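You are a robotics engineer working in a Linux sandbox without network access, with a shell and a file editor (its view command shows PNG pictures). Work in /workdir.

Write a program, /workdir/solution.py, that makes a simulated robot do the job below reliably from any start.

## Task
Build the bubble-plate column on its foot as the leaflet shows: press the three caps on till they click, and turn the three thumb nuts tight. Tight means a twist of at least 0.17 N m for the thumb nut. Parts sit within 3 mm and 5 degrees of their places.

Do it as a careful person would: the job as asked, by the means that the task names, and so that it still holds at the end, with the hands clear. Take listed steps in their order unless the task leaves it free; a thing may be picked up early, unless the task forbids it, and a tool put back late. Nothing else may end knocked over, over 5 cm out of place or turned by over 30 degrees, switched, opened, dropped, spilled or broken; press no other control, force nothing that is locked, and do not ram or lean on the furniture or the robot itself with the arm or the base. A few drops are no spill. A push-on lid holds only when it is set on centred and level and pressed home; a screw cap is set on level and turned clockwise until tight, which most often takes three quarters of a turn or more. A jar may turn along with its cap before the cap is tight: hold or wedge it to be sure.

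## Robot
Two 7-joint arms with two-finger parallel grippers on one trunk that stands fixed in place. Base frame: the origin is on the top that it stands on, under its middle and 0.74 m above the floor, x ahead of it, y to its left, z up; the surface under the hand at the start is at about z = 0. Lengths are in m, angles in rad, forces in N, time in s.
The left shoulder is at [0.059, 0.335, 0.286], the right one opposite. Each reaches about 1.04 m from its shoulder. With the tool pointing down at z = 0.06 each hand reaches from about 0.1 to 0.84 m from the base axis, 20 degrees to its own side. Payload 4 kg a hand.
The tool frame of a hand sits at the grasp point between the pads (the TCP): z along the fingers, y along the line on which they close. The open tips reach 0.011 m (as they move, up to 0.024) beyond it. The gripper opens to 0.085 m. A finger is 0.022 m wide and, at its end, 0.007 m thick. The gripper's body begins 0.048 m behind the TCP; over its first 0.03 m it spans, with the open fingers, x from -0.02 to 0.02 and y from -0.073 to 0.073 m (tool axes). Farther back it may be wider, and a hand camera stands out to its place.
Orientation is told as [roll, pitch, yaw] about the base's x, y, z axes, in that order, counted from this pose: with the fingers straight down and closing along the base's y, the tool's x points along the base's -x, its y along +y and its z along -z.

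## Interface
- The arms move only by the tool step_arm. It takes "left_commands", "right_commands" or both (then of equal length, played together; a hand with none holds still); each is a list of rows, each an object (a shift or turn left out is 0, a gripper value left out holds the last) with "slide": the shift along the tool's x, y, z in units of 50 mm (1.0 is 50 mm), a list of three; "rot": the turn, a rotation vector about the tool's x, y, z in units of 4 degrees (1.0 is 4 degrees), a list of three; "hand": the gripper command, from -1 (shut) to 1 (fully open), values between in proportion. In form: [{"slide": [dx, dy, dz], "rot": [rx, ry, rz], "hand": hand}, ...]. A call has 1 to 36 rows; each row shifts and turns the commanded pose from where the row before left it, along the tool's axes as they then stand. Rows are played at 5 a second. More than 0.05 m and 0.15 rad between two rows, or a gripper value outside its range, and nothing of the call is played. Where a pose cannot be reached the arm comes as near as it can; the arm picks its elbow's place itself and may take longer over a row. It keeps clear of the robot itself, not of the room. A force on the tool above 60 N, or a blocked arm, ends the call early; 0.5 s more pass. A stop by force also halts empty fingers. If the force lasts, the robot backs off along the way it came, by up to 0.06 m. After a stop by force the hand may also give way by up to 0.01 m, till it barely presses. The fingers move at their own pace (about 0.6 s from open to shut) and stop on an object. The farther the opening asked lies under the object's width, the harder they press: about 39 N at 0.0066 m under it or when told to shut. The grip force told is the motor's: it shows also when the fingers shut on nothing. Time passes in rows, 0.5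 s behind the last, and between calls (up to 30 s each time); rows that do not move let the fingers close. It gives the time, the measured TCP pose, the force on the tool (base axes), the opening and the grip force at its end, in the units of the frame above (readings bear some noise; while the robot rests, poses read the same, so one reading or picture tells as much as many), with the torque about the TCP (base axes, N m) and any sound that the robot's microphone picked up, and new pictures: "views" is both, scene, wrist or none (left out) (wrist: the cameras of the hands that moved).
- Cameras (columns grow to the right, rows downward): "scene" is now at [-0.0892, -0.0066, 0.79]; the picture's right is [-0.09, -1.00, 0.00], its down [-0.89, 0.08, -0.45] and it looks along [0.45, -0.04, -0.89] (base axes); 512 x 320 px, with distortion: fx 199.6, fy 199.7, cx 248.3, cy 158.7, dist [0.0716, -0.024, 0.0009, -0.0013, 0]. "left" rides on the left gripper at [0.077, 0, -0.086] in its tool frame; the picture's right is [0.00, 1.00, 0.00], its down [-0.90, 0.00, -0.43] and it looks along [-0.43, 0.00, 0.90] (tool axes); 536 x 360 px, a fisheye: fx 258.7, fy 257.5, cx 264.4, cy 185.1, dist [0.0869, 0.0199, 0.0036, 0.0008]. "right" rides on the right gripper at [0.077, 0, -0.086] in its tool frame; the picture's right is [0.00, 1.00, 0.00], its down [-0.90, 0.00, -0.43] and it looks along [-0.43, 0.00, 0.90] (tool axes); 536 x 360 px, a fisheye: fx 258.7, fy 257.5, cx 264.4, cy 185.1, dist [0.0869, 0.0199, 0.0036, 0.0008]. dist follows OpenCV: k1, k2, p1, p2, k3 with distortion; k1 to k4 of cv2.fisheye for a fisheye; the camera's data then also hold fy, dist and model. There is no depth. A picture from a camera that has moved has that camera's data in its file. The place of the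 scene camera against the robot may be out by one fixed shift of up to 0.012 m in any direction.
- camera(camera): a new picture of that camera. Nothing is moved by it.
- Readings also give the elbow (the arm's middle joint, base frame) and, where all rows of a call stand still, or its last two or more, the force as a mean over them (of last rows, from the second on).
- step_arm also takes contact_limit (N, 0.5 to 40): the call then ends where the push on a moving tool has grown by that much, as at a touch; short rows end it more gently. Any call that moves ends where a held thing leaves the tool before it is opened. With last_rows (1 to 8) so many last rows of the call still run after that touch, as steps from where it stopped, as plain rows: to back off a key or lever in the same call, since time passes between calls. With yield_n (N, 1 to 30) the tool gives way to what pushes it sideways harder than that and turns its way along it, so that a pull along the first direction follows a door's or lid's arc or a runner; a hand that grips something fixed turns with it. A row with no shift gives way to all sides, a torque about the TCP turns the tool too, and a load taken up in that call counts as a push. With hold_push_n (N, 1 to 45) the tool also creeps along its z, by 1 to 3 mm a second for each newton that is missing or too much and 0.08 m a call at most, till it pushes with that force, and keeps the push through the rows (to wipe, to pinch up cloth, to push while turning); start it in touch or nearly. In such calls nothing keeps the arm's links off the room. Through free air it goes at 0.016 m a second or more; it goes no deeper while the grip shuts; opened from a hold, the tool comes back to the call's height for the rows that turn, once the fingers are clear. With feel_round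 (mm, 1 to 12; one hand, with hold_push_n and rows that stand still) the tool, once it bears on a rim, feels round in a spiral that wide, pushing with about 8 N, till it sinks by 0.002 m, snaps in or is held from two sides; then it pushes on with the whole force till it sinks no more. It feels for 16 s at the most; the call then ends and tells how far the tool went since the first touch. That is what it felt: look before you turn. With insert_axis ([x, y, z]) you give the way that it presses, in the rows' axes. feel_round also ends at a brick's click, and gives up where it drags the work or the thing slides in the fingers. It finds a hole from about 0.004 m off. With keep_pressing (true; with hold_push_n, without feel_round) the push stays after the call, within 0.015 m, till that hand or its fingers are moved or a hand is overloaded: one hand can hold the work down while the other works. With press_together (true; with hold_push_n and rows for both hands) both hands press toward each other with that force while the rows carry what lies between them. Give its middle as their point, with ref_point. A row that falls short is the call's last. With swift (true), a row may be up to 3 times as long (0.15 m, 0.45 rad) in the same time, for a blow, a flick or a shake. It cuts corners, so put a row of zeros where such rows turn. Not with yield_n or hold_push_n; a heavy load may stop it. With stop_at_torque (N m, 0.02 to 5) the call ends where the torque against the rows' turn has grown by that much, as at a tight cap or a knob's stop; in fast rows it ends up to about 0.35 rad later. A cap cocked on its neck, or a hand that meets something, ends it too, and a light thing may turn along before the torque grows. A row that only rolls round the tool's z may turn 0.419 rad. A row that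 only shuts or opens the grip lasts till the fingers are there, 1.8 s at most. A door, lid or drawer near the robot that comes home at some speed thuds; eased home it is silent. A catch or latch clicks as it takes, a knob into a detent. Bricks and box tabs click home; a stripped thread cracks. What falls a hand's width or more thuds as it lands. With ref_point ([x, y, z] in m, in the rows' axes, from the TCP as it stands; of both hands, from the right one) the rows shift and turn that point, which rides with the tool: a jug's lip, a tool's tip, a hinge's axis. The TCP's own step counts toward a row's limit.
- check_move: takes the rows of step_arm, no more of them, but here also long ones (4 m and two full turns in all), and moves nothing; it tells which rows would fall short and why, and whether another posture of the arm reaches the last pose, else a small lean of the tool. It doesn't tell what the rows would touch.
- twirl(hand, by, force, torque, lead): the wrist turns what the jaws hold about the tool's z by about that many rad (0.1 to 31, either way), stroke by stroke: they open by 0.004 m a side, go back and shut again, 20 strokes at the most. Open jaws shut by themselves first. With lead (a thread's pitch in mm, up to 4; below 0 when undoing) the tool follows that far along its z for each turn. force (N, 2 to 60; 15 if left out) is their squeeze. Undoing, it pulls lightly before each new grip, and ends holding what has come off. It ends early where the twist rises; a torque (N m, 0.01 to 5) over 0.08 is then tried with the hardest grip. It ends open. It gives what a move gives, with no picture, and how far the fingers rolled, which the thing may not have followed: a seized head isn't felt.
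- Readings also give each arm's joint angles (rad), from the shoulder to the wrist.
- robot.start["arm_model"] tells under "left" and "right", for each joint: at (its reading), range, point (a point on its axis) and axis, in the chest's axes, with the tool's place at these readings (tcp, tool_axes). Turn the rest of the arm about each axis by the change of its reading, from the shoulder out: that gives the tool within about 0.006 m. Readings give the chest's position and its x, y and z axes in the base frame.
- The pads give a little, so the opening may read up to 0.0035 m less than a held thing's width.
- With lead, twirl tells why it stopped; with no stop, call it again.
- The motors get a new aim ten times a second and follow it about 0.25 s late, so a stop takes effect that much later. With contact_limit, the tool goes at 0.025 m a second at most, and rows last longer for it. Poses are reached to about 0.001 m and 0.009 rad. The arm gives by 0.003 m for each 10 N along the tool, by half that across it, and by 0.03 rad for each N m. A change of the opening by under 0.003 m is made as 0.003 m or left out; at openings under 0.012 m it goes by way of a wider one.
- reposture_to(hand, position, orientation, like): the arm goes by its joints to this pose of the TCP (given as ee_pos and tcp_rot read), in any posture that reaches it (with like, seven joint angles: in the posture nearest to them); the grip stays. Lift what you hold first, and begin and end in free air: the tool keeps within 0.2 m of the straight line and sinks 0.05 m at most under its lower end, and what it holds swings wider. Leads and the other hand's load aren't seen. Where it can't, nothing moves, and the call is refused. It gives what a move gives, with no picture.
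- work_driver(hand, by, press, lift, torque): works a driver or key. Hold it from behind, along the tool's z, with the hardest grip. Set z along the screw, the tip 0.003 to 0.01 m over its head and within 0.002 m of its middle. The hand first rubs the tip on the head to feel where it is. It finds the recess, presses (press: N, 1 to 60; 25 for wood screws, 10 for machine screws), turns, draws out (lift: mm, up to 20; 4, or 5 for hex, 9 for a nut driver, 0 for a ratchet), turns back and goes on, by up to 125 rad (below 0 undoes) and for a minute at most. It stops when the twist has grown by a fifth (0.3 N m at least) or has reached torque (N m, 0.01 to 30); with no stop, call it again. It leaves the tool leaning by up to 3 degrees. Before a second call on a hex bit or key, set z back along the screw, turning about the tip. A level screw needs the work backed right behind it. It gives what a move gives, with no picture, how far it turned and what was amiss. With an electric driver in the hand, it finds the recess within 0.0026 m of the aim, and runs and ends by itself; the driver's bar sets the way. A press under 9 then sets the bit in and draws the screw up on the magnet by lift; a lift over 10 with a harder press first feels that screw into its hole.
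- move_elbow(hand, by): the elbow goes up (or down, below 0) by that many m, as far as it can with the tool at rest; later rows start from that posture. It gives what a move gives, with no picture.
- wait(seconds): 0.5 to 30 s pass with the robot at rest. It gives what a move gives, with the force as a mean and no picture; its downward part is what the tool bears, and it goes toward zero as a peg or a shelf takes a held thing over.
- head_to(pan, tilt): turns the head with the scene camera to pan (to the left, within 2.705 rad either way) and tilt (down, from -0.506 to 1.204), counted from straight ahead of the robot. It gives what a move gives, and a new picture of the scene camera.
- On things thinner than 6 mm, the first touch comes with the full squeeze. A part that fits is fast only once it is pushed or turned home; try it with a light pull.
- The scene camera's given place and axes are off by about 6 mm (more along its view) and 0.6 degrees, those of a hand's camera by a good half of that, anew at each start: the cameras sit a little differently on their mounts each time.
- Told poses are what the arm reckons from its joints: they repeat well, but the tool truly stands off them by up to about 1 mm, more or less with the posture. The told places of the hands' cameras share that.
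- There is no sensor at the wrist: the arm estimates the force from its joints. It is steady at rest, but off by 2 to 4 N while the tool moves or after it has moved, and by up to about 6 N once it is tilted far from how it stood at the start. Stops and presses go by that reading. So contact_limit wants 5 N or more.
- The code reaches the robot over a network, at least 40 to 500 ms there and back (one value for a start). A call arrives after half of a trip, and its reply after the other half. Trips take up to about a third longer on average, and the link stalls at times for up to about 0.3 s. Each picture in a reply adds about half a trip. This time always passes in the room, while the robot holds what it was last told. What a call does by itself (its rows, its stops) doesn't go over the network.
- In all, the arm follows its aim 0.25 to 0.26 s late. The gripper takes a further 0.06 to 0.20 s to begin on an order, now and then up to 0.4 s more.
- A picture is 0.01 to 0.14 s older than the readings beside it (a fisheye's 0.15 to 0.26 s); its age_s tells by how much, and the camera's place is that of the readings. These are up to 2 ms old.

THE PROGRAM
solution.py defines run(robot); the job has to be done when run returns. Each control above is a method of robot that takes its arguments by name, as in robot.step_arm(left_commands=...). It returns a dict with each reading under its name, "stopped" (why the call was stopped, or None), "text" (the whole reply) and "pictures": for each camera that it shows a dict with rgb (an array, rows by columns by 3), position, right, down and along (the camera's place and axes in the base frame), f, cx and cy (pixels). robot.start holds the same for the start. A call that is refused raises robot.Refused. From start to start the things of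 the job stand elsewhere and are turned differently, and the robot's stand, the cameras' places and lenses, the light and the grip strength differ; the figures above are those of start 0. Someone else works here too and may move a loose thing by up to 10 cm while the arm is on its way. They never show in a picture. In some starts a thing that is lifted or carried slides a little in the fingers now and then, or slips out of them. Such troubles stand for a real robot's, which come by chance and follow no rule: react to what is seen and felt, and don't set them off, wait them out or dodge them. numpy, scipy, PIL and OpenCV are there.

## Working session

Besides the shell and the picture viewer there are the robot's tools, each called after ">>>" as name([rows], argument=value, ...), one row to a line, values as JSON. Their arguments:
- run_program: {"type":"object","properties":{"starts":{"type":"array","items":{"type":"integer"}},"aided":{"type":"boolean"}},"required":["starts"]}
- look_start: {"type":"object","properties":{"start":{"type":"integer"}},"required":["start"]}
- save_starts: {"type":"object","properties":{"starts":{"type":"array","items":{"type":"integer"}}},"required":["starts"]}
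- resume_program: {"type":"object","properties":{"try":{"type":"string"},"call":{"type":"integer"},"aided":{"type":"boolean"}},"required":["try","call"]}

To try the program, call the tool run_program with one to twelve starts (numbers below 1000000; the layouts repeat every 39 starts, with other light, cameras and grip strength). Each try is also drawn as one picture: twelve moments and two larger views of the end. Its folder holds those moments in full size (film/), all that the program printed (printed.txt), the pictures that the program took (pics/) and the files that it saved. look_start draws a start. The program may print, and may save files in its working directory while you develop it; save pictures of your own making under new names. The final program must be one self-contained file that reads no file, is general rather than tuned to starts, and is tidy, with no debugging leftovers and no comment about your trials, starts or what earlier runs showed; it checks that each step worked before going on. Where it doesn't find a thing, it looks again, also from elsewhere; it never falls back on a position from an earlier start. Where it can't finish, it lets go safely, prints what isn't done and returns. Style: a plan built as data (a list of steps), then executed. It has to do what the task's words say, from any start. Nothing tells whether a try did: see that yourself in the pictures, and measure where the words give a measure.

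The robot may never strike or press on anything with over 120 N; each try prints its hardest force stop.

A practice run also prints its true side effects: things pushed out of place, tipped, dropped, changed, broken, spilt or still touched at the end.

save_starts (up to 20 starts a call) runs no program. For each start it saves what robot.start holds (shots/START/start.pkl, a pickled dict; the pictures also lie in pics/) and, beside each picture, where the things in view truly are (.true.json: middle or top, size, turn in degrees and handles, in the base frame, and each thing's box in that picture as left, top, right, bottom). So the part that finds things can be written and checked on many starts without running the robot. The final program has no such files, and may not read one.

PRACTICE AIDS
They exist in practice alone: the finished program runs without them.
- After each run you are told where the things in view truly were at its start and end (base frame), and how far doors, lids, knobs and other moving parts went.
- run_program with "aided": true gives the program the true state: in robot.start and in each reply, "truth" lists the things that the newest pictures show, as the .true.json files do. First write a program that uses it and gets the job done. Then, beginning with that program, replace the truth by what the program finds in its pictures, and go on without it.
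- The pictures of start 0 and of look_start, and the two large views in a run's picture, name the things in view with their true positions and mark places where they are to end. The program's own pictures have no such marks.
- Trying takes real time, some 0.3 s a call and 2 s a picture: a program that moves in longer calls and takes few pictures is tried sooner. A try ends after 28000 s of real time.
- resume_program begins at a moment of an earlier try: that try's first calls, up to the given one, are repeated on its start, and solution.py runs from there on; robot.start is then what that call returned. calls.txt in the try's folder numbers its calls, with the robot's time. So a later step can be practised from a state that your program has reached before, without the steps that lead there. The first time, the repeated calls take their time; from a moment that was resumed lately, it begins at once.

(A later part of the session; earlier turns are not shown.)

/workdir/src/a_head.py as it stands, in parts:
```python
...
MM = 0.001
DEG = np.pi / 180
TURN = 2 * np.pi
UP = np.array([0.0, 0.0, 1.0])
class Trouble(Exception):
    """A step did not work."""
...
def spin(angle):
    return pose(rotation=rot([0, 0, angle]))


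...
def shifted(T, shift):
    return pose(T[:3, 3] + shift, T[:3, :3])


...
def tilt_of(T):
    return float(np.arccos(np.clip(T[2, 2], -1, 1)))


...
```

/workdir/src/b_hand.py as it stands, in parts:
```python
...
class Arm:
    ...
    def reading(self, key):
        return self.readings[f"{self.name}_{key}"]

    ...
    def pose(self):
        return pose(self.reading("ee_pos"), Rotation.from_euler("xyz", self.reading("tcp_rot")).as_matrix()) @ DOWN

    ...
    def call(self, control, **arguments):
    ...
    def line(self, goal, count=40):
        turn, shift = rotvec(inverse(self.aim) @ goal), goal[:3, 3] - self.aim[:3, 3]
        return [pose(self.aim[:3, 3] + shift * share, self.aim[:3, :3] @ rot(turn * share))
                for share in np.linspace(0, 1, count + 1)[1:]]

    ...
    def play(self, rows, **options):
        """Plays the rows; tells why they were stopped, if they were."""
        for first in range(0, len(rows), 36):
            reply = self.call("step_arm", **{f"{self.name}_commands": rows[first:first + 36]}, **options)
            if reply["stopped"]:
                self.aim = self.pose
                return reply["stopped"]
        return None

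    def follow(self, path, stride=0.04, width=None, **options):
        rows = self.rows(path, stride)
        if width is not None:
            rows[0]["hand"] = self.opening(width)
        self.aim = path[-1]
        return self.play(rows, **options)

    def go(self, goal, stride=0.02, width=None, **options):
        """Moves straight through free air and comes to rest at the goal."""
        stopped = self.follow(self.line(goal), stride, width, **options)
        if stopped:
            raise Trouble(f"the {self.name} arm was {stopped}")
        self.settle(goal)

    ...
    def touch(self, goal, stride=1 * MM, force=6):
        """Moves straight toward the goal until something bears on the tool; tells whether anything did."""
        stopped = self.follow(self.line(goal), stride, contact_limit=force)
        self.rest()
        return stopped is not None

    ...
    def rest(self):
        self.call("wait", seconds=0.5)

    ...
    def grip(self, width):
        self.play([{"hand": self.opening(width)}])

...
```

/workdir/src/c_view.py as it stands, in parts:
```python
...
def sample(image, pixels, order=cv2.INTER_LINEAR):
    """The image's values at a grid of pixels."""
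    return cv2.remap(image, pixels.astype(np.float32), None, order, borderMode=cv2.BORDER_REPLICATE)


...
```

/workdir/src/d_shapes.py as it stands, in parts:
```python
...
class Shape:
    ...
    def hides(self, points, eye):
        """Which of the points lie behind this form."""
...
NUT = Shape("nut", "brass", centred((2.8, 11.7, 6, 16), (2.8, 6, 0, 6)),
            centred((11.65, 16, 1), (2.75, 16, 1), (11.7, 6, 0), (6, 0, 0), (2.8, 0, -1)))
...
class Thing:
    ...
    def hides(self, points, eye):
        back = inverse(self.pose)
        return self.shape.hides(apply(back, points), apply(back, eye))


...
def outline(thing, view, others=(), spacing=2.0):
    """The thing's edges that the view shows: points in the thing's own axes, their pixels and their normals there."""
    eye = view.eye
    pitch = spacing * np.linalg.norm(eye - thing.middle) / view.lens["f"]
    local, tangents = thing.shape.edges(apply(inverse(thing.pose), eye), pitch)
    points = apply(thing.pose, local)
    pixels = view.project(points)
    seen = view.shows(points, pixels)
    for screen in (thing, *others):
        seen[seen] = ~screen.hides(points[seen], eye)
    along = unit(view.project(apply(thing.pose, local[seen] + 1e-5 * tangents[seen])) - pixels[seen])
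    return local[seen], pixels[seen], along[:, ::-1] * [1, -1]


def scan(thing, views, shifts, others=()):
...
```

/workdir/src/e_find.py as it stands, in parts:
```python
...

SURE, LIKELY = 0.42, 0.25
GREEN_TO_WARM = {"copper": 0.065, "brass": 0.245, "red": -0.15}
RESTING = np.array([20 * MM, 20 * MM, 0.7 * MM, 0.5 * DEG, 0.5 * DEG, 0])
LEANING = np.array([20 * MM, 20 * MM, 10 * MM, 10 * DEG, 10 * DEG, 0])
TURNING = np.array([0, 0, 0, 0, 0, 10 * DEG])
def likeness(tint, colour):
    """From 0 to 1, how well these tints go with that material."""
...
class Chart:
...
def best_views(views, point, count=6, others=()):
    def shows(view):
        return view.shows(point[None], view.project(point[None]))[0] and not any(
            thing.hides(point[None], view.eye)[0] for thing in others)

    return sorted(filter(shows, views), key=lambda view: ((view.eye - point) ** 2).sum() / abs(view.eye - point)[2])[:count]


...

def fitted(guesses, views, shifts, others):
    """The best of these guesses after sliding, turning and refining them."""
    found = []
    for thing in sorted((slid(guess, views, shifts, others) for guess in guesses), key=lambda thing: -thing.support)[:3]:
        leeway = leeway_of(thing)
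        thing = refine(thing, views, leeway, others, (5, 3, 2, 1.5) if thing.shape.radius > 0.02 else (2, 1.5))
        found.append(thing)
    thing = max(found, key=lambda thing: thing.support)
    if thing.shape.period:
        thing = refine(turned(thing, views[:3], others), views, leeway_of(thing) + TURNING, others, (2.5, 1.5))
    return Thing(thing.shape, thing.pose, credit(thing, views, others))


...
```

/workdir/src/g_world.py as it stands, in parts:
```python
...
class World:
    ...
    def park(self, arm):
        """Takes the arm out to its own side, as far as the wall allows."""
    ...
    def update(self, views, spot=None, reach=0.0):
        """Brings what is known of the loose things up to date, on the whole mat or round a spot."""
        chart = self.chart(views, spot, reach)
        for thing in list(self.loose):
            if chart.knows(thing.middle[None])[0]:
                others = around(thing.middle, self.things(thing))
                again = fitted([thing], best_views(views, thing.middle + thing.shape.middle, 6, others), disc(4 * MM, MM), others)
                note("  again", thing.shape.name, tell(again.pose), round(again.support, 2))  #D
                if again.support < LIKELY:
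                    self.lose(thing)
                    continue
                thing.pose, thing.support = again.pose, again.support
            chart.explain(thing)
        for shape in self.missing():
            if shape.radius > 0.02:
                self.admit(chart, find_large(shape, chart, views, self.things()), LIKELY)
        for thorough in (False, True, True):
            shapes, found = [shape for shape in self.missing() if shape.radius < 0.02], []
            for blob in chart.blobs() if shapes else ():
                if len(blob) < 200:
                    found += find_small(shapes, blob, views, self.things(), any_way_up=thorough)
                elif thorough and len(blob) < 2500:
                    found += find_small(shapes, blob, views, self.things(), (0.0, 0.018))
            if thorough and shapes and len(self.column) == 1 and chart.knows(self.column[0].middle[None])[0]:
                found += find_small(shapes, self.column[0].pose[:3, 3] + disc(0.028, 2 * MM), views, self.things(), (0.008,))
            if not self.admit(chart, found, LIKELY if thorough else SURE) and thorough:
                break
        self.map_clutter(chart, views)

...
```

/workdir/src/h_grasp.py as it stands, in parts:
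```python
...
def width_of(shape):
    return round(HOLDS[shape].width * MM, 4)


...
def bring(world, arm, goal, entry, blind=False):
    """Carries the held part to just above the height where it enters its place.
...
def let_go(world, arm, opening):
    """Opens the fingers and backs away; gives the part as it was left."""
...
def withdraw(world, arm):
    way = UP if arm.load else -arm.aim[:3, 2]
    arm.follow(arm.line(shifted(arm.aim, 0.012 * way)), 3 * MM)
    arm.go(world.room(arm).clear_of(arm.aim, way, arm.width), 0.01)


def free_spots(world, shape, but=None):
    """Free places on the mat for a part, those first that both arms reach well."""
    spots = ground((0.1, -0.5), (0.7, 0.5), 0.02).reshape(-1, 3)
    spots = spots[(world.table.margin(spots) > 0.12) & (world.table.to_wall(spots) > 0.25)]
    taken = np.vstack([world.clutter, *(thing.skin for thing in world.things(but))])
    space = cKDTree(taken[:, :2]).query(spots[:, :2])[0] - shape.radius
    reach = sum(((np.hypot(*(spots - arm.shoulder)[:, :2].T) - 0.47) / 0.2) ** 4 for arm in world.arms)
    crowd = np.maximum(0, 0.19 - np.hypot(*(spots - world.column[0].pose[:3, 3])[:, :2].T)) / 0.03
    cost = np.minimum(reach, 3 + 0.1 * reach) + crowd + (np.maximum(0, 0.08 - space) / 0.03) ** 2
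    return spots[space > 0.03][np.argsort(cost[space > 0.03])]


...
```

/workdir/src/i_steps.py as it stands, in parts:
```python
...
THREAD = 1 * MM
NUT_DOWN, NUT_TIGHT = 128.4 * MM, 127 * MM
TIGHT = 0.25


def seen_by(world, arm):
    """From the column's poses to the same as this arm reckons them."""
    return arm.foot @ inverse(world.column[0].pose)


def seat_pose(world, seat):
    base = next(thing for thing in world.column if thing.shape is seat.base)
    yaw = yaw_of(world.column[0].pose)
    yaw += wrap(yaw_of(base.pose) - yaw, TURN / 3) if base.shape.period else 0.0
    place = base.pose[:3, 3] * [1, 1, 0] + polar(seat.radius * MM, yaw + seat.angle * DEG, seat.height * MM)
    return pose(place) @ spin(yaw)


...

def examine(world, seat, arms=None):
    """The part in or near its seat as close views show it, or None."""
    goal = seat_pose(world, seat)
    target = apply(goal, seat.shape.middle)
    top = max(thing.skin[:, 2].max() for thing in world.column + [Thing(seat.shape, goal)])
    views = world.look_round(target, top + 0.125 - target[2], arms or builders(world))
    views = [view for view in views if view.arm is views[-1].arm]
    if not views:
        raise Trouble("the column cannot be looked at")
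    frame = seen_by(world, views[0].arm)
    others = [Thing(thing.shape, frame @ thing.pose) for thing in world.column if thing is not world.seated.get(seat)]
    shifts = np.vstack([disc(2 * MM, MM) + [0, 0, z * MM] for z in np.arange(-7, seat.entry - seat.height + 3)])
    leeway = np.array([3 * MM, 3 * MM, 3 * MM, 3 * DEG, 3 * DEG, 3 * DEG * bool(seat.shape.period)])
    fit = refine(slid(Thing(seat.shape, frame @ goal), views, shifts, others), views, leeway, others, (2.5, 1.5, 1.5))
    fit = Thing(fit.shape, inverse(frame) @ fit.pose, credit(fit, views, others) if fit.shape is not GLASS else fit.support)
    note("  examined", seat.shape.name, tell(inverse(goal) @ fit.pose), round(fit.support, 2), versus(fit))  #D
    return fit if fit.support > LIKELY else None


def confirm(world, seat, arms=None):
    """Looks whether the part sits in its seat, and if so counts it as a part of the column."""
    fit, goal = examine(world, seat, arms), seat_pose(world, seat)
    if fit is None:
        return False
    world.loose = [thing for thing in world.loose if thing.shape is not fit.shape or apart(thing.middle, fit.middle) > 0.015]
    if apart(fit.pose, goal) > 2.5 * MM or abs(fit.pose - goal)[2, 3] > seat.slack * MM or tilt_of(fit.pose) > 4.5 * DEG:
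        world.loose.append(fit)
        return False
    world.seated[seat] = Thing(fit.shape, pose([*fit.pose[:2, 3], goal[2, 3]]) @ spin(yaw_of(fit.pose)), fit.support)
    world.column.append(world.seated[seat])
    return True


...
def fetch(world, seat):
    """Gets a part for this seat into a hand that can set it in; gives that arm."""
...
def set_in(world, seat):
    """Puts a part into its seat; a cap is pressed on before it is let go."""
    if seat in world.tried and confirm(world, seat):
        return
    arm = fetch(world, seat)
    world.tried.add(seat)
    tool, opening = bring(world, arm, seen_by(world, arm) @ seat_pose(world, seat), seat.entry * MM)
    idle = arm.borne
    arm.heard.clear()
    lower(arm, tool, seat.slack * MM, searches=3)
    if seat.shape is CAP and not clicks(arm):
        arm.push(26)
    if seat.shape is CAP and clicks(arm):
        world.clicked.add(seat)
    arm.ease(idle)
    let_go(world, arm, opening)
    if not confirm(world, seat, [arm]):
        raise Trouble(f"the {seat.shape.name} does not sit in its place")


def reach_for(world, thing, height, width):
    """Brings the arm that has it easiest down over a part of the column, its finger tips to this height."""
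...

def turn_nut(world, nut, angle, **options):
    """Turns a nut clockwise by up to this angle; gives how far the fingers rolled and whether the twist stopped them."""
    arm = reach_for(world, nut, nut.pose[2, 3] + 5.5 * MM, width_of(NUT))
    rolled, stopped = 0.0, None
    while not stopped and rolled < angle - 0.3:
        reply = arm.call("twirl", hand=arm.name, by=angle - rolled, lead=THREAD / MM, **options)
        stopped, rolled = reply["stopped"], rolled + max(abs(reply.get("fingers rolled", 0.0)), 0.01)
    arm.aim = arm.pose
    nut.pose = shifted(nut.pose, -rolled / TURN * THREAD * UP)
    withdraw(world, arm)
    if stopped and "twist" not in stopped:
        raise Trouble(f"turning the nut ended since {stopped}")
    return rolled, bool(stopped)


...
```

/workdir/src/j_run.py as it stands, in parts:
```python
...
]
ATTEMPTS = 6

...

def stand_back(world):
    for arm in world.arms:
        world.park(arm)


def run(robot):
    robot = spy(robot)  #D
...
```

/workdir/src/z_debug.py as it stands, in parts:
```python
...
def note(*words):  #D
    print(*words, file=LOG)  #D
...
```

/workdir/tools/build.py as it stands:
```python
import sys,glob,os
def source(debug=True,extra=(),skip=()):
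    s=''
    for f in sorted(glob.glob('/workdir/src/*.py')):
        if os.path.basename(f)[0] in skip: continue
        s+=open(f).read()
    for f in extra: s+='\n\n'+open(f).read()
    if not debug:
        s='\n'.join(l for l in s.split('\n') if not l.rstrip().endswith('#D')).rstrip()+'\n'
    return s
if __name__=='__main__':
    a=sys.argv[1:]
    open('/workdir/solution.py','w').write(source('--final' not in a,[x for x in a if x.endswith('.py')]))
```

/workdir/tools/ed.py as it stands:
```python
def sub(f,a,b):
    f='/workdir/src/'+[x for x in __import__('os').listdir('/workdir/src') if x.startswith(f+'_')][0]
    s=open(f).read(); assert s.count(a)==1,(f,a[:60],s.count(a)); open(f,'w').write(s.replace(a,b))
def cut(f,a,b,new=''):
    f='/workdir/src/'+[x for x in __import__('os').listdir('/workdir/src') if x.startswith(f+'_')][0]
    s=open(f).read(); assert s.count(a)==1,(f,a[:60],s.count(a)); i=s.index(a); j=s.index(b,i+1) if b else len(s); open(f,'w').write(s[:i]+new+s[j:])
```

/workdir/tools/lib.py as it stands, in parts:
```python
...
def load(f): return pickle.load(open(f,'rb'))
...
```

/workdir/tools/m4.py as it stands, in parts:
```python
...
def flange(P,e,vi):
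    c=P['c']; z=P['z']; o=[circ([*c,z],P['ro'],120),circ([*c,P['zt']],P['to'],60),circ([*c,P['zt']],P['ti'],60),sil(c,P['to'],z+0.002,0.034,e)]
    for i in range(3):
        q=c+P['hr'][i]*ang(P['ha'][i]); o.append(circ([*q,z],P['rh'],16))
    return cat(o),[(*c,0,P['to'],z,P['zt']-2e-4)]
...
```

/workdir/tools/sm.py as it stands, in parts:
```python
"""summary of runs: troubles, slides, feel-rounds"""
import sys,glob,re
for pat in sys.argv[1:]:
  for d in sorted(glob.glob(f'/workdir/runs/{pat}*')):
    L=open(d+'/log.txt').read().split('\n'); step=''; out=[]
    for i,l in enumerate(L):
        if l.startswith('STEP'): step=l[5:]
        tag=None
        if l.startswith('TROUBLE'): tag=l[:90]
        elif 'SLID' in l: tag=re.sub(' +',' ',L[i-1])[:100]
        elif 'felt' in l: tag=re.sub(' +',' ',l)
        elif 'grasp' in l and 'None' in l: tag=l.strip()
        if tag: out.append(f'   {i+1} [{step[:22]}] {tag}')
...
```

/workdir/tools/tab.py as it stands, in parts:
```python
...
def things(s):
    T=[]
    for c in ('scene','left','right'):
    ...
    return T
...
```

```bash
cd /workdir && cat tools/tab.py; python3 - <<'E'
import sys; sys.path.insert(0,'tools')
from tab import *
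for s in range(39):
    T=things(s); out=[]
    for t in T:
        n=t['name'].split()[-1]
        z=t['foot_top_z'][0]*1000
        if n in('leaflet',): continue
        if abs(z)>1.1 or t['tilt']>2: out.append(f"{n} z{z:.0f} t{t['tilt']}")
    print(s,len(T),'; '.join(out))
E
```

```text
import json,glob,pickle,numpy as np
def things(s):
    T=[]
    for c in ('scene','left','right'):
        for t in json.load(open(f'/workdir/shots/{s}/pics/000_{c}.true.json'))['things']:
            if not any(u['name']==t['name'] and np.allclose(u['centre'],t['centre'],atol=2e-3) for u in T): T.append(t)
    return T
if __name__=='__main__':
  for s in range(20):
    print('---',s)
    for t in sorted(things(s),key=lambda t:t['name']):
        print('  ',t['name'],t['centre'],t['size'],t['yaw'],t['tilt'],t['foot_top_z'], {k:v for k,v in t.items() if k not in ('name','centre','size','yaw','tilt','foot_top_z','box')} or '')
0 14 plate z-7 t15; pipe z8 t0
1 12 plate z18 t0
2 14 plate z18 t0
3 14 plate z-1 t11
4 13 plate z-1 t4
5 14 plate z-4 t13; pipe z8 t0
6 14 plate z18 t0
7 13 plate z-5 t11; pipe z8 t0
8 14 plate z-4 t13
9 14 plate z-1 t4; pipe z6 t0
10 13 plate z-1 t10
11 14 plate z-2 t14; pipe z-5 t94
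12 14 plate z-1 t4
13 14 plate z18 t0
14 14 plate z0 t16
15 14 plate z18 t0
16 13 
17 14 plate z18 t0
18 14 plate z-6 t14
19 14 plate z17 t0
20 14 plate z18 t0
21 13 plate z-4 t13
22 14 plate z2 t9
23 14 plate z-6 t15
24 14 plate z18 t0
25 14 plate z18 t0
26 13 plate z-1 t13
27 14 plate z-5 t13
28 14 plate z18 t0
29 14 plate z18 t0
30 13 
31 14 plate z-6 t14
32 14 plate z-5 t14
33 14 
34 14 plate z18 t0
35 14 plate z18 t0
36 14 plate z-7 t16
37 14 plate z-1 t11
38 13 plate z-2 t4
```

```bash
cd /workdir && grep -h examined runs/029_*/log.txt | awk '{n=$2; for(i=1;i<=NF;i++) if($i=="tilt"){print n, $(i+2); break}}' | sort | awk '{a[$1]=a[$1]" "$2} END{for(k in a) print k":"a[k]}'; grep -h "twirl" runs/029_*/log.txt | sed 's/.*q \[\([^]]*\)\].*/\1/' | awk '{print $7}' | sort -n | uniq -c | tr '\n' ' '; python3 - <<'E'
import pickle
d=pickle.load(open('/workdir/shots/0/start.pkl','rb'))
for j in d['arm_model']['right']['joints'] if 'joints' in d['arm_model']['right'] else d['arm_model']['right']: print(j if isinstance(j,str) else j['range'])
E
```

```text
flange: 0.73 0.73 0.73 0.75
pipe: 0.51 0.52 0.52 0.53
cap: 0.59 0.62 0.66 0.68 0.68 0.69 0.71 0.71 0.71 0.72 0.73 0.73
nut: 0.55 0.56 0.56 0.57 0.57 0.57 0.58 0.6 0.6 0.6 0.6 0.61 0.61 0.63 0.63 0.63 0.63 0.63 0.63 0.63 0.64 0.65 0.65 0.65 0.65 0.66 0.66 0.66
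plate: 0.72 0.74 0.74 0.74
gasket: 0.63 0.64 0.66 0.76
glass: 0.47 0.49 0.52 0.56
     23 -3.1       2 -3.       3 -2.9       2 -2.8       1 -2.7       3 -2.6       1 -2.5       1 -2.4       3 -2.3       6 -2.2       3 -2.1      10 -2.       8 -1.9       6 -1.8       4 -1.7       5 -1.6       7 -1.5       5 -1.4       4 -1.3       3 -1.2       1 -1.1       4 -1.       1 -0.9       1 -0.8       1 -0.6       1 -0.4       1 -0.3       1 -0.2       1 0.3       2 0.6       2 0.7       1 1.       1 1.2       1 1.3       1 1.4       1 1.5       1 1.8       1 1.9       3 2.2       1 2.3       1 2.4       1 2.9       3 3.       7 3.1 at
range
point
axis
slides
tcp
tool_axes
```

```bash
cd /workdir && python3 - <<'E'
import sys; sys.path.insert(0,'tools')
from ed import *
cut('i','def turn_nut(',None,'''def turn_nut(world, arm, nut, angle, **options):
    """Turns the nut between the fingers clockwise by this angle, or till the twist stops them, and backs away."""
    rolled, stopped = 0.0, None
    while not stopped and rolled < angle - 0.3:
        reply = arm.call("twirl", hand=arm.name, by=angle - rolled, lead=THREAD / MM, **options)
        stopped, rolled = reply["stopped"], rolled + max(abs(reply.get("fingers rolled", 0.0)), 0.5)
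    arm.aim = arm.pose
    nut.pose[2, 3] = max(nut.pose[2, 3] - rolled / TURN * THREAD, NUT_TIGHT)
    withdraw(world, arm)
    if stopped and "twist" not in stopped:
        raise Trouble(f"turning the nut ended since {stopped}")


def reach_nut(world, nut):
    return reach_for(world, nut, nut.pose[2, 3] + 5.5 * MM, width_of(NUT))


def run_down(world, seat):
    """Turns a nut down its rod until it is just over the flange."""
    nut = world.seated[seat]
    for _ in range(4):
        turn_nut(world, reach_nut(world, nut), nut, max(1.0, (nut.pose[2, 3] - NUT_DOWN) / THREAD * TURN))
        fit = examine(world, seat)
        if fit is None:
            raise Trouble("the nut is not on its rod")
        nut.pose[2, 3] = fit.pose[2, 3]
        if nut.pose[2, 3] < NUT_DOWN + 0.9 * MM:
            return
    raise Trouble("the nut does not run down its rod")


def twist_of(arm):
    """The twist that the nut between the fingers stands up to.

    The torque's reading has an offset that lasts while the arm rests, so it is read with and without the grip.
    What the pads can pass on depends on how they meet the nut's facets, so this is done at several angles.
    """
    most = 0.0
    for count in range(1, 9):
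        arm.grip(0)
        if abs(arm.width - width_of(NUT)) > 3 * MM:
            raise Trouble("the fingers did not close on the nut")
        arm.follow(arm.line(arm.aim @ spin(2.5 * DEG), 1) + arm.line(arm.aim @ spin(5 * DEG), 1), MM)
        held = arm.reading("moment")[2]
        arm.grip(width_of(NUT) + 10 * MM)
        arm.rest()
        most = max(most, held - arm.reading("moment")[2])
        note("    twist", round(held - arm.reading("moment")[2], 2))  #D
        if most >= TIGHT or (count == 3 and most < 0.2 * TIGHT):
            break
    return most


def tighten(world, seats):
    """Tightens the nuts by turns, a little at a time so that the flange stays level, until all three are found tight."""
    for _ in range(12):
        twists = []
        for seat in seats:
            nut = world.seated[seat]
            arm = reach_nut(world, nut)
            twists.append(twist_of(arm))
            turn_nut(world, arm, nut, 2.6, torque=TIGHTENING)
        note("  round", np.round(twists, 2))  #D
        if min(twists) >= TIGHT:
            return
    raise Trouble("the nuts do not get tight")
''')
sub('i','TIGHT = 0.25\n','TIGHT, TIGHTENING = 0.2, 0.25\n')
sub('i','''        arm.follow(arm.line(arm.aim @ spin(2.5 * DEG), 1) + arm.line(arm.aim @ spin(5 * DEG), 1), MM)
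''','''        arm.follow([arm.aim @ spin(5 * DEG)])
''')
sub('i','def examine(world, seat, arms=None):','def examine(world, seat, arms=None, least=LIKELY):')
sub('i','return fit if fit.support > LIKELY else None','return fit if fit.support > least else None')
sub('i','def confirm(world, seat, arms=None):','def confirm(world, seat, arms=None, least=LIKELY):')
sub('i','examine(world, seat, arms), seat_pose','examine(world, seat, arms, least), seat_pose')
sub('i','''    if seat in world.tried and confirm(world, seat):
        return
    arm = fetch(world, seat)
    world.tried.add(seat)
    tool, opening = bring(world, arm, seen_by(world, arm) @ seat_pose(world, seat), seat.entry * MM)
''','''    if seat in world.tried and confirm(world, seat, least=SURE):
        return
    arm = fetch(world, seat)
    tool, opening = bring(world, arm, seen_by(world, arm) @ seat_pose(world, seat), seat.entry * MM)
    world.tried.add(seat)
''')
sub('e','''        seen = view.shows(points, pixels)
        for other in others:
            seen[seen] = ~other.hides(points[seen], view.eye)
        tints.append(sample(view.tint, pixels[None])[0][seen])
    tints = np.vstack([np.zeros((0, 2)), *tints])
    return thing.support * (0.3 + 0.7 * likeness(np.median(tints, axis=0), thing.shape.colour)) if len(tints) else 0.0
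''','''        seen = view.shows(points, pixels) & (sample(view.rgb, pixels[None])[0].max(1) < GLARE)
        for other in others:
            seen[seen] = ~other.hides(points[seen], view.eye)
        tints.append(sample(view.tint, pixels[None])[0][seen])
    tints = np.vstack([np.zeros((0, 2)), *tints])
    return thing.support * (0.3 + 0.7 * (likeness(np.median(tints, axis=0), thing.shape.colour) if len(tints) else 0.5))
''')
sub('e','SURE, LIKELY = 0.42, 0.25\n','SURE, LIKELY = 0.42, 0.25\nGLARE = 250\nLEVELS = (0.0, 6 * MM, 18 * MM)\n')
sub('g','''                again = fitted([thing], best_views(''','''                again = fitted([thing, *at_other_levels(thing)], best_views(''')
sub('g','(0.0, 0.018))','LEVELS)')
sub('e','def fitted(','''def at_other_levels(thing):
    """A small upright part as it would stand on the mat, in the plate's rest or on that rest's rim."""
    small = thing.shape.radius < 0.02 and tilt_of(thing.pose) < 10 * DEG
    rises = [level - thing.pose[2, 3] for level in LEVELS if small]
    return [Thing(thing.shape, shifted(thing.pose, rise * UP)) for rise in rises if abs(rise) > 3 * MM]


def fitted(''')
sub('j','''def stand_back(world):
    for arm in world.arms:
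        world.park(arm)
''','''def stand_back(world):
    for arm in world.arms:
        if arm.load:
            leave_load(world, arm)
        world.park(arm)
''')
sub('h','def free_spots(','''def leave_load(world, arm):
    """As a last resort, lowers the held part onto whatever is under it and lets go."""
    arm.touch(shifted(arm.aim, -arm.aim[2, 3] * UP), 2 * MM)
    let_go(world, arm, arm.width + 8 * MM)


def free_spots(''')
sub('j','ATTEMPTS = 6','ATTEMPTS = 8')
E
python3 tools/build.py
```

```text
(no output)
```

>>> run_program(starts=[11,5,16,22,4,9], aided=true)

```text
start 11: the program ran to its end; ended at 1302 s after 614 calls; force stops 0; side effects: none; picture: runs/034_start11/film.png
truly, at the start (base frame, m): bubble plate middle [0.454, 0.251, 0.024], turned 5.0 degrees; overflow pipe middle [0.278, 0.224, 0.008], turned 177.0 degrees; sight glass middle [0.192, -0.079, 0.035], turned 36.0 degrees; red gasket middle [0.175, 0.092, 0.005], turned 112.0 degrees; brass flange middle [0.408, -0.123, 0.018], turned -178.0 degrees; bubble cap middle [0.204, 0.328, 0.011], turned 76.0 degrees; bubble cap middle [0.344, 0.274, 0.011], turned 12.0 degrees; bubble cap middle [0.3, 0.254, 0.011], turned -160.0 degrees; thumb nut middle [0.307, -0.325, 0.008], turned 51.0 degrees; thumb nut middle [0.36, -0.018, 0.008], turned 130.0 degrees; thumb nut middle [0.456, -0.232, 0.008], turned -136.0 degrees; leaflet middle [0.66, 0.169, 0.133], turned -90.0 degrees; plate rest middle [0.431, 0.312, 0.009], turned -110.0 degrees; peg block middle [0.38, 0.42, 0.015], turned -90.0 degrees
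truly, at the end (base frame, m): bubble plate middle [0.34, 0.1, 0.057], turned 30.0 degrees; overflow pipe middle [0.278, 0.224, 0.008], turned 177.0 degrees; sight glass middle [0.192, -0.079, 0.035], turned 36.0 degrees; red gasket middle [0.175, 0.092, 0.005], turned 112.0 degrees; brass flange middle [0.408, -0.123, 0.018], turned -178.0 degrees; bubble cap middle [0.204, 0.328, 0.011], turned 76.0 degrees; bubble cap middle [0.344, 0.274, 0.011], turned 12.0 degrees; bubble cap middle [0.3, 0.254, 0.011], turned -160.0 degrees; thumb nut middle [0.307, -0.325, 0.008], turned 51.0 degrees; thumb nut middle [0.36, -0.018, 0.008], turned 130.0 degrees; thumb nut middle [0.456, -0.232, 0.008], turned -136.0 degrees
put the pipe into the plate: there is no way to take the pipe
put the pipe into the plate: there is no way to take the pipe
put the pipe into the plate: there is no way to take the pipe
put the pipe into the plate: there is no way to take the pipe
put the pipe into the plate: there is no way to take the pipe
put the pipe into the plate: there is no way to take the pipe
put the pipe into the plate: there is no way to take the pipe
put the pipe into the plate: there is no way to take the pipe
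Not done: put the pipe into the plate; set cap 1 on its riser; press cap 1 till it clicks; set cap 2 on its riser; press cap 2 till it clicks; set cap 3 on its riser; press cap 3 till it clicks; stand the glass on the plate; lay the gasket on the glass; slide the flange onto the rods; set nut 1 on its rod; run nut 1 down; set nut 2 on its rod; run nut 2 down; set nut 3 on its rod; run nut 3 down; turn the three nuts tight

start 5: the program ran to its end; ended at 906 s after 450 calls; force stops 0; side effects: none; picture: runs/034_start5/film.png
truly, at the start (base frame, m): bubble plate middle [0.372, 0.246, 0.023], turned -170.0 degrees; overflow pipe middle [0.298, 0.085, 0.032], turned 9.0 degrees; sight glass middle [0.484, -0.181, 0.035], turned 147.0 degrees; red gasket middle [0.125, -0.162, 0.005], turned 112.0 degrees; brass flange middle [0.409, -0.024, 0.018], turned 171.0 degrees; bubble cap middle [0.41, 0.098, 0.011], turned 20.0 degrees; bubble cap middle [0.153, 0.36, 0.011], turned -172.0 degrees; bubble cap middle [0.428, 0.402, 0.011], turned 9.0 degrees; thumb nut middle [0.228, -0.018, 0.008], turned -162.0 degrees; thumb nut middle [0.16, -0.051, 0.008], turned -164.0 degrees; thumb nut middle [0.337, -0.214, 0.008], turned 73.0 degrees; plate rest middle [0.314, 0.246, 0.009], turned -101.0 degrees; leaflet middle [0.595, 0.12, 0.133], turned -89.0 degrees; peg block middle [0.33, 0.42, 0.015], turned -90.0 degrees
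truly, at the end (base frame, m): bubble plate middle [0.29, 0.1, 0.057], turned -90.0 degrees; overflow pipe middle [0.29, 0.1, 0.057], turned 93.0 degrees; sight glass middle [0.484, -0.181, 0.035], turned 147.0 degrees; red gasket middle [0.125, -0.162, 0.005], turned 112.0 degrees; brass flange middle [0.409, -0.024, 0.018], turned 171.0 degrees; bubble cap middle [0.3, 0.118, 0.062], turned 78.0 degrees; bubble cap middle [0.153, 0.36, 0.011], turned -172.0 degrees; bubble cap middle [0.428, 0.402, 0.011], turned 9.0 degrees; thumb nut middle [0.228, -0.018, 0.008], turned -162.0 degrees; thumb nut middle [0.16, -0.051, 0.008], turned -164.0 degrees; thumb nut middle [0.337, -0.214, 0.008], turned 73.0 degrees; peg block middle [0.33, 0.42, 0.015], turned -90.0 degrees
set cap 2 on its riser: the right arm does not get to its aim
getting clear: the right arm does not get to its aim
getting clear: the right arm does not get to its aim
getting clear: the right arm does not get to its aim
Not done: set cap 2 on its riser; press cap 2 till it clicks; set cap 3 on its riser; press cap 3 till it clicks; stand the glass on the plate; lay the gasket on the glass; slide the flange onto the rods; set nut 1 on its rod; run nut 1 down; set nut 2 on its rod; run nut 2 down; set nut 3 on its rod; run nut 3 down; turn the three nuts tight

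start 16: the program ran to its end; ended at 2926 s after 1441 calls; force stops 0; side effects: none; picture: runs/034_start16/film.png
truly, at the start (base frame, m): bubble plate middle [0.209, 0.453, 0.009], turned 69.0 degrees; overflow pipe middle [0.238, 0.167, 0.024], turned -55.0 degrees; sight glass middle [0.104, 0.049, 0.035], turned 79.0 degrees; red gasket middle [0.144, -0.071, 0.005], turned -143.0 degrees; brass flange middle [0.41, 0.002, 0.018], turned -5.0 degrees; bubble cap middle [0.143, 0.143, 0.011], turned 83.0 degrees; bubble cap middle [0.462, 0.118, 0.011], turned 170.0 degrees; bubble cap middle [0.252, 0.04, 0.011], turned -133.0 degrees; thumb nut middle [0.366, -0.29, 0.008], turned -49.0 degrees; thumb nut middle [0.545, -0.139, 0.008], turned 128.0 degrees; thumb nut middle [0.447, -0.224, 0.008], turned 131.0 degrees; leaflet middle [0.636, 0.192, 0.133], turned -98.0 degrees; plate rest middle [0.4, 0.33, 0.009], turned -90.0 degrees
truly, at the end (base frame, m): bubble plate middle [0.34, 0.15, 0.057], turned 150.0 degrees; overflow pipe middle [0.34, 0.15, 0.057], turned 17.0 degrees; sight glass middle [0.34, 0.15, 0.086], turned 20.0 degrees; brass flange middle [0.34, 0.15, 0.141], turned 150.0 degrees; bubble cap middle [0.35, 0.167, 0.062], turned -138.0 degrees; bubble cap middle [0.319, 0.15, 0.062], turned -69.0 degrees; thumb nut middle [0.313, 0.103, 0.135], turned -155.0 degrees; thumb nut middle [0.394, 0.15, 0.135], turned -100.0 degrees; thumb nut middle [0.313, 0.197, 0.135], turned 154.0 degrees
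slide the plate down the rods: the left arm was stopped in row 6 (left hand): the held thing left the tool; the commanded pose is now the measured one
lay the gasket on the glass: the gasket is no longer in its place
The column is built: all three caps clicked and all three nuts are tight.

start 22: the program ran to its end; ended at 2870 s after 1360 calls; force stops 0; side effects: none; picture: runs/034_start22/film.png
truly, at the start (base frame, m): bubble plate middle [0.251, 0.227, 0.025], turned 56.0 degrees; overflow pipe middle [0.387, 0.402, 0.024], turned -144.0 degrees; sight glass middle [0.24, -0.065, 0.035], turned -6.0 degrees; red gasket middle [0.329, -0.252, 0.005], turned 33.0 degrees; brass flange middle [0.379, -0.097, 0.018], turned -99.0 degrees; bubble cap middle [0.115, 0.102, 0.011], turned 116.0 degrees; bubble cap middle [0.159, -0.021, 0.011], turned 100.0 degrees; bubble cap middle [0.45, 0.149, 0.011], turned -23.0 degrees; thumb nut middle [0.436, -0.252, 0.008], turned 117.0 degrees; thumb nut middle [0.05, -0.093, 0.008], turned -161.0 degrees; thumb nut middle [0.443, -0.201, 0.008], turned -33.0 degrees; leaflet middle [0.606, 0.106, 0.133], turned -90.0 degrees; plate rest middle [0.302, 0.24, 0.009], turned -61.0 degrees; peg block middle [0.33, 0.42, 0.015], turned -90.0 degrees
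truly, at the end (base frame, m): bubble plate middle [0.29, 0.1, 0.057], turned 30.0 degrees; overflow pipe middle [0.29, 0.101, 0.057], turned 124.0 degrees; sight glass middle [0.29, 0.1, 0.085], turned -166.0 degrees; brass flange middle [0.29, 0.099, 0.141], turned -90.0 degrees; bubble cap middle [0.27, 0.1, 0.062], turned -11.0 degrees; bubble cap middle [0.3, 0.118, 0.062], turned -172.0 degrees; thumb nut middle [0.263, 0.053, 0.135], turned 161.0 degrees; thumb nut middle [0.344, 0.1, 0.135], turned -17.0 degrees; thumb nut middle [0.263, 0.147, 0.135], turned 55.0 degrees; peg block middle [0.33, 0.42, 0.015], turned -90.0 degrees
The column is built: all three caps clicked and all three nuts are tight.

start 4: the program ran to its end; ended at 4354 s after 2354 calls; force stops 0; side effects: none; picture: runs/034_start4/film.png
truly, at the start (base frame, m): bubble plate middle [0.296, 0.026, 0.014], turned -106.0 degrees; overflow pipe middle [0.279, 0.525, 0.024], turned -72.0 degrees; sight glass middle [0.115, 0.093, 0.035], turned 104.0 degrees; red gasket middle [0.335, -0.239, 0.005], turned 30.0 degrees; brass flange middle [0.111, -0.178, 0.018], turned 158.0 degrees; bubble cap middle [0.314, 0.254, 0.011], turned 27.0 degrees; bubble cap middle [0.424, 0.105, 0.011], turned -83.0 degrees; bubble cap middle [0.113, 0.195, 0.011], turned -121.0 degrees; thumb nut middle [0.406, 0.018, 0.008], turned 53.0 degrees; thumb nut middle [0.296, -0.114, 0.008], turned -89.0 degrees; thumb nut middle [0.36, -0.084, 0.008], turned -93.0 degrees; leaflet middle [0.573, 0.021, 0.133], turned -93.0 degrees; plate rest middle [0.35, 0.33, 0.009], turned -90.0 degrees
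truly, at the end (base frame, m): bubble plate middle [0.29, 0.15, 0.057], turned -90.0 degrees; overflow pipe middle [0.29, 0.15, 0.057], turned 77.0 degrees; sight glass middle [0.29, 0.15, 0.086], turned 44.0 degrees; red gasket middle [0.291, 0.15, 0.119], turned -119.0 degrees; brass flange middle [0.29, 0.15, 0.142], turned 30.0 degrees; bubble cap middle [0.27, 0.15, 0.062], turned 165.0 degrees; bubble cap middle [0.3, 0.132, 0.062], turned 147.0 degrees; thumb nut middle [0.344, 0.15, 0.137], turned -43.0 degrees; thumb nut middle [0.311, 0.285, 0.014], turned 39.0 degrees; thumb nut middle [0.379, -0.02, 0.008], turned 41.0 degrees; peg block middle [0.33, 0.47, 0.015], turned -90.0 degrees
put the pipe into the plate: the pipe does not sit in its place
set nut 2 on its rod: the left arm was stopped in row 7 (left hand): the held thing left the tool; the commanded pose is now the measured one
set nut 2 on its rod: there is no way to bring the nut to its place
set nut 2 on its rod: there is no way to bring the nut to its place
set nut 2 on its rod: there is no way to bring the nut to its place
set nut 2 on its rod: the left arm was stopped in row 1 (left hand): the held thing left the tool; the commanded pose is now the measured one
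set nut 2 on its rod: the nut does not sit in its place
set nut 2 on its rod: there is no way to bring the nut to its place
set nut 2 on its rod: there is no way to bring the nut to its place
Not done: set nut 2 on its rod; run nut 2 down; set nut 3 on its rod; run nut 3 down; turn the three nuts tight

start 9: the program ran to its end; ended at 2979 s after 1497 calls; force stops 0; side effects: none; picture: runs/034_start9/film.png
truly, at the start (base frame, m): bubble plate middle [0.227, 0.104, 0.014], turned -167.0 degrees; overflow pipe middle [0.394, 0.326, 0.03], turned 113.0 degrees; sight glass middle [0.477, 0.053, 0.035], turned 83.0 degrees; red gasket middle [0.299, -0.142, 0.005], turned -94.0 degrees; brass flange middle [0.46, -0.094, 0.018], turned 0.0 degrees; bubble cap middle [0.227, 0.257, 0.011], turned 119.0 degrees; bubble cap middle [0.272, 0.265, 0.011], turned -38.0 degrees; bubble cap middle [0.325, 0.263, 0.011], turned 127.0 degrees; thumb nut middle [0.174, -0.199, 0.008], turned -129.0 degrees; thumb nut middle [0.202, -0.061, 0.008], turned 12.0 degrees; thumb nut middle [0.418, -0.272, 0.008], turned -101.0 degrees; plate rest middle [0.41, 0.309, 0.009], turned -118.0 degrees; leaflet middle [0.651, 0.072, 0.133], turned -93.0 degrees; peg block middle [0.38, 0.42, 0.015], turned -90.0 degrees
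truly, at the end (base frame, m): bubble plate middle [0.34, 0.1, 0.057], turned 150.0 degrees; sight glass middle [0.34, 0.101, 0.086], turned 107.0 degrees; brass flange middle [0.341, 0.101, 0.141], turned 30.0 degrees; thumb nut middle [0.313, 0.147, 0.136], turned 105.0 degrees; thumb nut middle [0.394, 0.1, 0.135], turned -82.0 degrees; thumb nut middle [0.313, 0.053, 0.136], turned -52.0 degrees
lay the gasket on the glass: the left arm was stopped in row 8 (left hand): the held thing left the tool; the commanded pose is now the measured one
lay the gasket on the glass: the left arm was stopped in row 8 (left hand): the held thing left the tool; the commanded pose is now the measured one
The column is built: all three caps clicked and all three nuts are tight.
```

```bash
cd /workdir; python3 tools/sm.py 034; for s in 16 22 9; do grep "  round" runs/034_start$s/log.txt | tr '\n' ' '; echo; done
```

```text
034_start11 END 3 20 103 rounds 0
   196 [put the pipe into the ] grasp pipe None
   227 [put the pipe into the ] grasp pipe None
   228 [put the pipe into the ] TROUBLE there is no way to take the pipe
   245 [put the pipe into the ] grasp pipe None
   278 [put the pipe into the ] grasp pipe None
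   279 [put the pipe into the ] TROUBLE there is no way to take the pipe
   296 [put the pipe into the ] grasp pipe None
   327 [put the pipe into the ] grasp pipe None
   328 [put the pipe into the ] TROUBLE there is no way to take the pipe
   345 [put the pipe into the ] grasp pipe None
   377 [put the pipe into the ] grasp pipe None
   378 [put the pipe into the ] TROUBLE there is no way to take the pipe
   395 [put the pipe into the ] grasp pipe None
   427 [put the pipe into the ] grasp pipe None
034_start16 END 20 20 130 rounds 4
   110 [slide the plate down t] grasp plate None
   203 [slide the plate down t] TROUBLE the left arm was stopped in row 6 (left hand): the held thing left the tool; the c
   652 [lay the gasket on the ] TROUBLE the gasket is no longer in its place
   767 [slide the flange onto ]  load [0. 0.1 4.2] [0.3 0. 0. ] 0.81 0.79 TRUE-EST [-0.2 -0.2 -4. ] yaw 150.0 tilt 0
   986 [set nut 3 on its rod]  load [-0.1 0.1 2.9] [0. 0.4 0. ] 0.95 0.86 TRUE-EST [-0.9 1. -2.7] yaw -81.0 tilt 0
034_start22 END 20 20 130 rounds 4
   646 [set nut 1 on its rod] grasp nut None
034_start4 END 15 20 248 rounds 0
   157 [slide the plate down t]  felt [ 0.1 -0.5 -1.4]
   237 [put the pipe into the ] TROUBLE the pipe does not sit in its place
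   441 [set cap 3 on its riser]  load [-0.2 -0.1 -0.7] [-0.3 -0.5 -0. ] 0.83 0.76 TRUE-EST [0.4 0.1 2.2] yaw 147.0 tilt 0
   748 [set nut 2 on its rod] grasp nut None
   789 [set nut 2 on its rod] TROUBLE the left arm was stopped in row 7 (left hand): the held thing left the tool; the c
   804 [set nut 2 on its rod] grasp nut None
   872 [set nut 2 on its rod] grasp nut None
   935 [set nut 2 on its rod] grasp nut None
   992 [set nut 2 on its rod] TROUBLE there is no way to bring the nut to its place
   1005 [set nut 2 on its rod] grasp nut None
   1070 [set nut 2 on its rod] grasp nut None
   1136 [set nut 2 on its rod] grasp nut None
   1193 [set nut 2 on its rod] TROUBLE there is no way to bring the nut to its place
   1205 [set nut 2 on its rod] grasp nut None
034_start5 END 6 20 132 rounds 0
   395 [set cap 2 on its riser] TROUBLE the right arm does not get to its aim
   398 [set cap 2 on its riser] TROUBLE in recovery the right arm does not get to its aim
   401 [set cap 2 on its riser] TROUBLE in recovery the right arm does not get to its aim
   404 [set cap 2 on its riser] TROUBLE in recovery the right arm does not get to its aim
034_start9 END 20 20 140 rounds 4
   223 [put the pipe into the ]  load [-0.1 0.6 0.7] [-1.1 -0.3 -0. ] 0.76 0.72 TRUE-EST [ 0.3 -0.5 -1.5] yaw 101.0 tilt 1
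   229 [put the pipe into the ]  load [-0.1 -0.4 0.9] [0.5 0.3 0. ] 0.72 0.71 TRUE-EST [ 1.4 -0.6 -1.1] yaw 122.0 tilt 1
   557 [lay the gasket on the ] TROUBLE the left arm was stopped in row 8 (left hand): the held thing left the tool; the c
   607 [lay the gasket on the ] TROUBLE the left arm was stopped in row 8 (left hand): the held thing left the tool; the c
   663 [lay the gasket on the ]  load [0.2 0.2 0.8] [-1.6 -0.5 -0. ] 0.87 0.71 TRUE-EST [ 0.5 -0.3 -1.4] yaw -79.0 tilt 2
  round [0.   0.02 0.  ]   round [0.21 0.02 0.2 ]   round [0.09 0.02 0.2 ]   round [0.25 0.2  0.33] 
  round [0.   0.02 0.04]   round [0.02 0.01 0.02]   round [0.03 0.   0.1 ]   round [0.21 0.21 0.37] 
  round [0.29 0.16 0.  ]   round [0.25 0.15 0.01]   round [0.24 0.2  0.02]   round [0.29 0.22 0.27] 
```

```bash
cd /workdir && for s in 16 9; do sed -n '/STEP turn the three/,$p' runs/034_start$s/log.txt | grep "twist\|twirl\|round" | sed 's/^ *\[[0-9]*\] twirl hand=\([a-z]*\).* p \[\([^]]*\)\].*q \[[^]]*\]/| \1 \2/; s/the twist at the wrist rose to the torque asked for/STOP/; s/^ *twist//' | tr -d '\n' | sed 's/}/}\n/g; s/  */ /g' ; done
```

```text
 -0.03 -0.26 -0.17| right 394.9 149.7 159.2 {'fingers rolled': 2.601, 'strokes': 2}
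 -0.03 0.01 0.02| right 313.8 196.1 159.2 {'fingers rolled': 2.601, 'strokes': 2}
 -0.01 0.0 -0.05| right 313.8 102.9 156.6 {'fingers rolled': 2.601, 'strokes': 3}
 round [0. 0.02 0. ] 0.21| right 394.4 149.6 157.5 {'fingers rolled': 2.601, 'strokes': 2}
 0.02 0.0 0.0| right 313.8 197. 157.8 {'fingers rolled': 2.601, 'strokes': 2}
 0.2| right 313.8 102.6 156.6 STOP {'fingers rolled': 0.035, 'strokes': 2}
 round [0.21 0.02 0.2 ] 0.02 0.09 0.04 -0.08 0.0 0.02 0.02 -0.02| right 394.8 149.3 158.1 STOP {'fingers rolled': 2.374, 'strokes': 3}
 0.02 -0.06 -0.01| right 313.7 195.6 157.1 {'fingers rolled': 2.601, 'strokes': 2}
 0.14 0.2| right 314.8 102.3 157.4 STOP {'fingers rolled': 0.017, 'strokes': 2}
 round [0.09 0.02 0.2 ] 0.25| right 394.4 149.9 157.2 STOP {'fingers rolled': 0.017, 'strokes': 2}
 0.09 0.1 0.15 0.2| right 313.8 196. 156.9 STOP {'fingers rolled': 0.192, 'strokes': 2}
 0.17 0.19 0.33| right 314.1 102.3 157.2 STOP {'fingers rolled': 0.506, 'strokes': 2}
 round [0.25 0.2 0.33] -0.16 -0.02 0.06 -0.24 0.11 0.29| right 393. 100.9 156.6 STOP {'fingers rolled': 1.728, 'strokes': 3}
 0.16 0.04 0.05 -0.05 0.14 0.0 0.05 0.03| right 312.6 147.8 158.5 {'fingers rolled': 2.601, 'strokes': 2}
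 0.0 -0.01 -0.03| right 312.9 53.9 158.1 {'fingers rolled': 2.601, 'strokes': 2}
 round [0.29 0.16 0. ] 0.25| right 393.7 100.7 156.8 {'fingers rolled': 2.601, 'strokes': 4}
 0.15 0.07 0.08 0.05 0.04 0.04 0.05 0.08| right 312.5 146.7 158.2 {'fingers rolled': 2.601, 'strokes': 2}
 0.01 -0.01 0.0| right 313. 54. 157.3 {'fingers rolled': 2.601, 'strokes': 2}
 round [0.25 0.15 0.01] 0.09 0.14 0.18 0.24| right 393.6 100.4 157.1 {'fingers rolled': 2.601, 'strokes': 3}
 0.0 0.1 0.02 0.13 0.14 0.2| right 312.5 147.1 157.5 {'fingers rolled': 2.601, 'strokes': 2}
 0.0 0.01 0.02| right 312.6 53.8 157. {'fingers rolled': 2.601, 'strokes': 4}
 round [0.24 0.2 0.02] 0.08 0.12 0.03 0.13 0.29| right 393.4 100.8 157.6 {'fingers rolled': 2.601, 'strokes': 2}
 -0.06 -0.12 0.09 0.13 0.09 0.11 0.16 0.22| right 312.8 146.3 157. STOP {'fingers rolled': 0.017, 'strokes': 2}
 -0.01 0.02 0.13 0.12 0.08 0.2 0.27| right 312.6 53.7 157.7 {'fingers rolled': 2.601, 'strokes': 5}
 round [0.29 0.22 0.27]
```

```bash
cd /workdir && sed -n 375,406p runs/034_start5/log.txt | sed 's/  */ /g; s/step_arm //' | cut -c1-240
```

```text
 [816] l=23 p [303. 123.1 174.4] yaw 29.9 tilt 0.3 F [-0.4, 1.1, -0.4] w 0.0851 q [ 0.3 0.3 -0.5 2.1 0.2 0.8 1.7] 
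 picture v077 left
 examined cap [ 0.2 0.2 -0.2] yaw -0.0 tilt 1.3 0.77 TRUE-EST [ 0.8 -0.9 0.7] yaw 78.0 tilt 0
STEP press cap 1 till it clicks
STEP set cap 2 on its riser
 [827] l=36 p [300.5 504.9 319.8] yaw -177.6 tilt 0.3 F [1.7, -0.2, -0.1] w 0.0851 q [-0.4 -0. 0.2 1.8 0. 1.3 0.6] 
 [831] l=16 p [157.2 601.3 383.9] yaw -110.0 tilt 0.3 F [2.8, -1.1, -0.2] w 0.0851 q [-0.7 -0.1 0.5 1.7 0. 1.5 -0. ] 
 [834] l=1 p [159.5 602.7 379.9] yaw -109.6 tilt 0.2 F [1.0, -1.9, 1.1] w 0.0851 q [-0.7 -0.1 0.5 1.7 0. 1.5 -0.1] 
 [846] r=36 p [342.7 316.1 191.8] yaw -60.9 tilt 13.5 F [0.4, 0.8, -0.5] w 0.0847 q [ 1.2 0.9 0.1 0.9 -0.1 1.1 1. ] 
 [848] r=5 p [217.1 393. 176.5] yaw -45.0 tilt 14.6 F [1.5, 0.7, -0.8] w 0.0847 q [ 1.4 1. 0.1 0.7 -0.1 1.2 1. ] 
 [850] r=3 p [216. 393.7 98.3] yaw -44.9 tilt 14.6 F [1.8, 2.1, -0.1] w 0.0847 q [ 1.4 1. 0. 0.8 -0.1 1. 1. ] 
 [852] r=1 p [219.3 393.3 101.9] yaw -44.9 tilt 15.2 F [1.4, 1.8, -0.8] w 0.0847 q [ 1.4 1. 0. 0.9 -0.1 1. 1. ] 
 picture v078 right
 [857] r=5 p [214.4 375.6 271. ] yaw -44.9 tilt 15.2 F [0.8, 1.5, -2.2] w 0.0847 q [ 1.4 0.9 0.1 0.6 -0.1 1.4 1. ] 
 [860] r=14 p [189.7 255.6 270.8] yaw -105.1 tilt 0.3 F [1.5, 0.7, -1.1] w 0.0847 q [ 1.5 0.7 0.2 0.9 -0.2 1.5 0. ] 
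 [862] r=5 p [190.4 255.1 111.1] yaw -105.0 tilt 0.3 F [1.6, 0.3, 0.0] w 0.0847 q [ 1.5 0.9 0.3 1.2 -0.2 1.1 0.1] 
 picture v079 right
 again cap [153.6 360.1 -0.1] yaw 0.0 tilt 0.2 0.88
 grasp cap ('right', 3.52, 0.0356, '[ 7.9 -1.1 34.4] yaw 172.0 tilt 0.0')
 [873] r=20 p [174.9 316.6 145.4] yaw -154.6 tilt 0.2 F [1.7, -0.9, -1.2] w 0.0352 q [ 1.5 1. 0.4 0.8 -0.4 1.4 -0.8] 
TROUBLE the right arm does not get to its aim
 [877] r=5 p [174.8 316.7 147.2] yaw -154.6 tilt 0.1 F [0.6, -0.3, -1.6] w 0.0352 q [ 1.5 1. 0.4 0.8 -0.4 1.4 -0.8] 
 [878] r=10 p [174.8 316.7 147. ] yaw -154.6 tilt 0.1 F [0.6, -0.3, -1.6] w 0.0352 q [ 1.5 1. 0.4 0.8 -0.4 1.4 -0.8] 
TROUBLE in recovery the right arm does not get to its aim
 [882] r=5 p [174.8 316.7 147. ] yaw -154.6 tilt 0.1 F [0.6, -0.4, -1.7] w 0.0352 q [ 1.5 1. 0.4 0.8 -0.4 1.4 -0.8] 
 [884] r=10 p [174.8 316.7 147. ] yaw -154.6 tilt 0.1 F [0.6, -0.3, -1.7] w 0.0352 q [ 1.5 1. 0.4 0.8 -0.4 1.4 -0.8] 
TROUBLE in recovery the right arm does not get to its aim
 [888] r=5 p [174.8 316.7 147. ] yaw -154.6 tilt 0.1 F [0.6, -0.4, -1.8] w 0.0352 q [ 1.5 1. 0.4 0.8 -0.4 1.4 -0.8] 
 [889] r=10 p [174.8 316.7 147. ] yaw -154.6 tilt 0.1 F [0.7, -0.4, -1.8] w 0.0352 q [ 1.5 1. 0.4 0.8 -0.4 1.4 -0.8] 
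TROUBLE in recovery the right arm does not get to its aim
STEP take the hands away
 [899] r=36 p [ 211.7 -603.2 363.3] yaw 116.0 tilt 0.3 F [0.5, 1.3, -1.2] w 0.0352 q [ 0. -0.1 1.1 1.7 0. 1.5 -0.1] 
```

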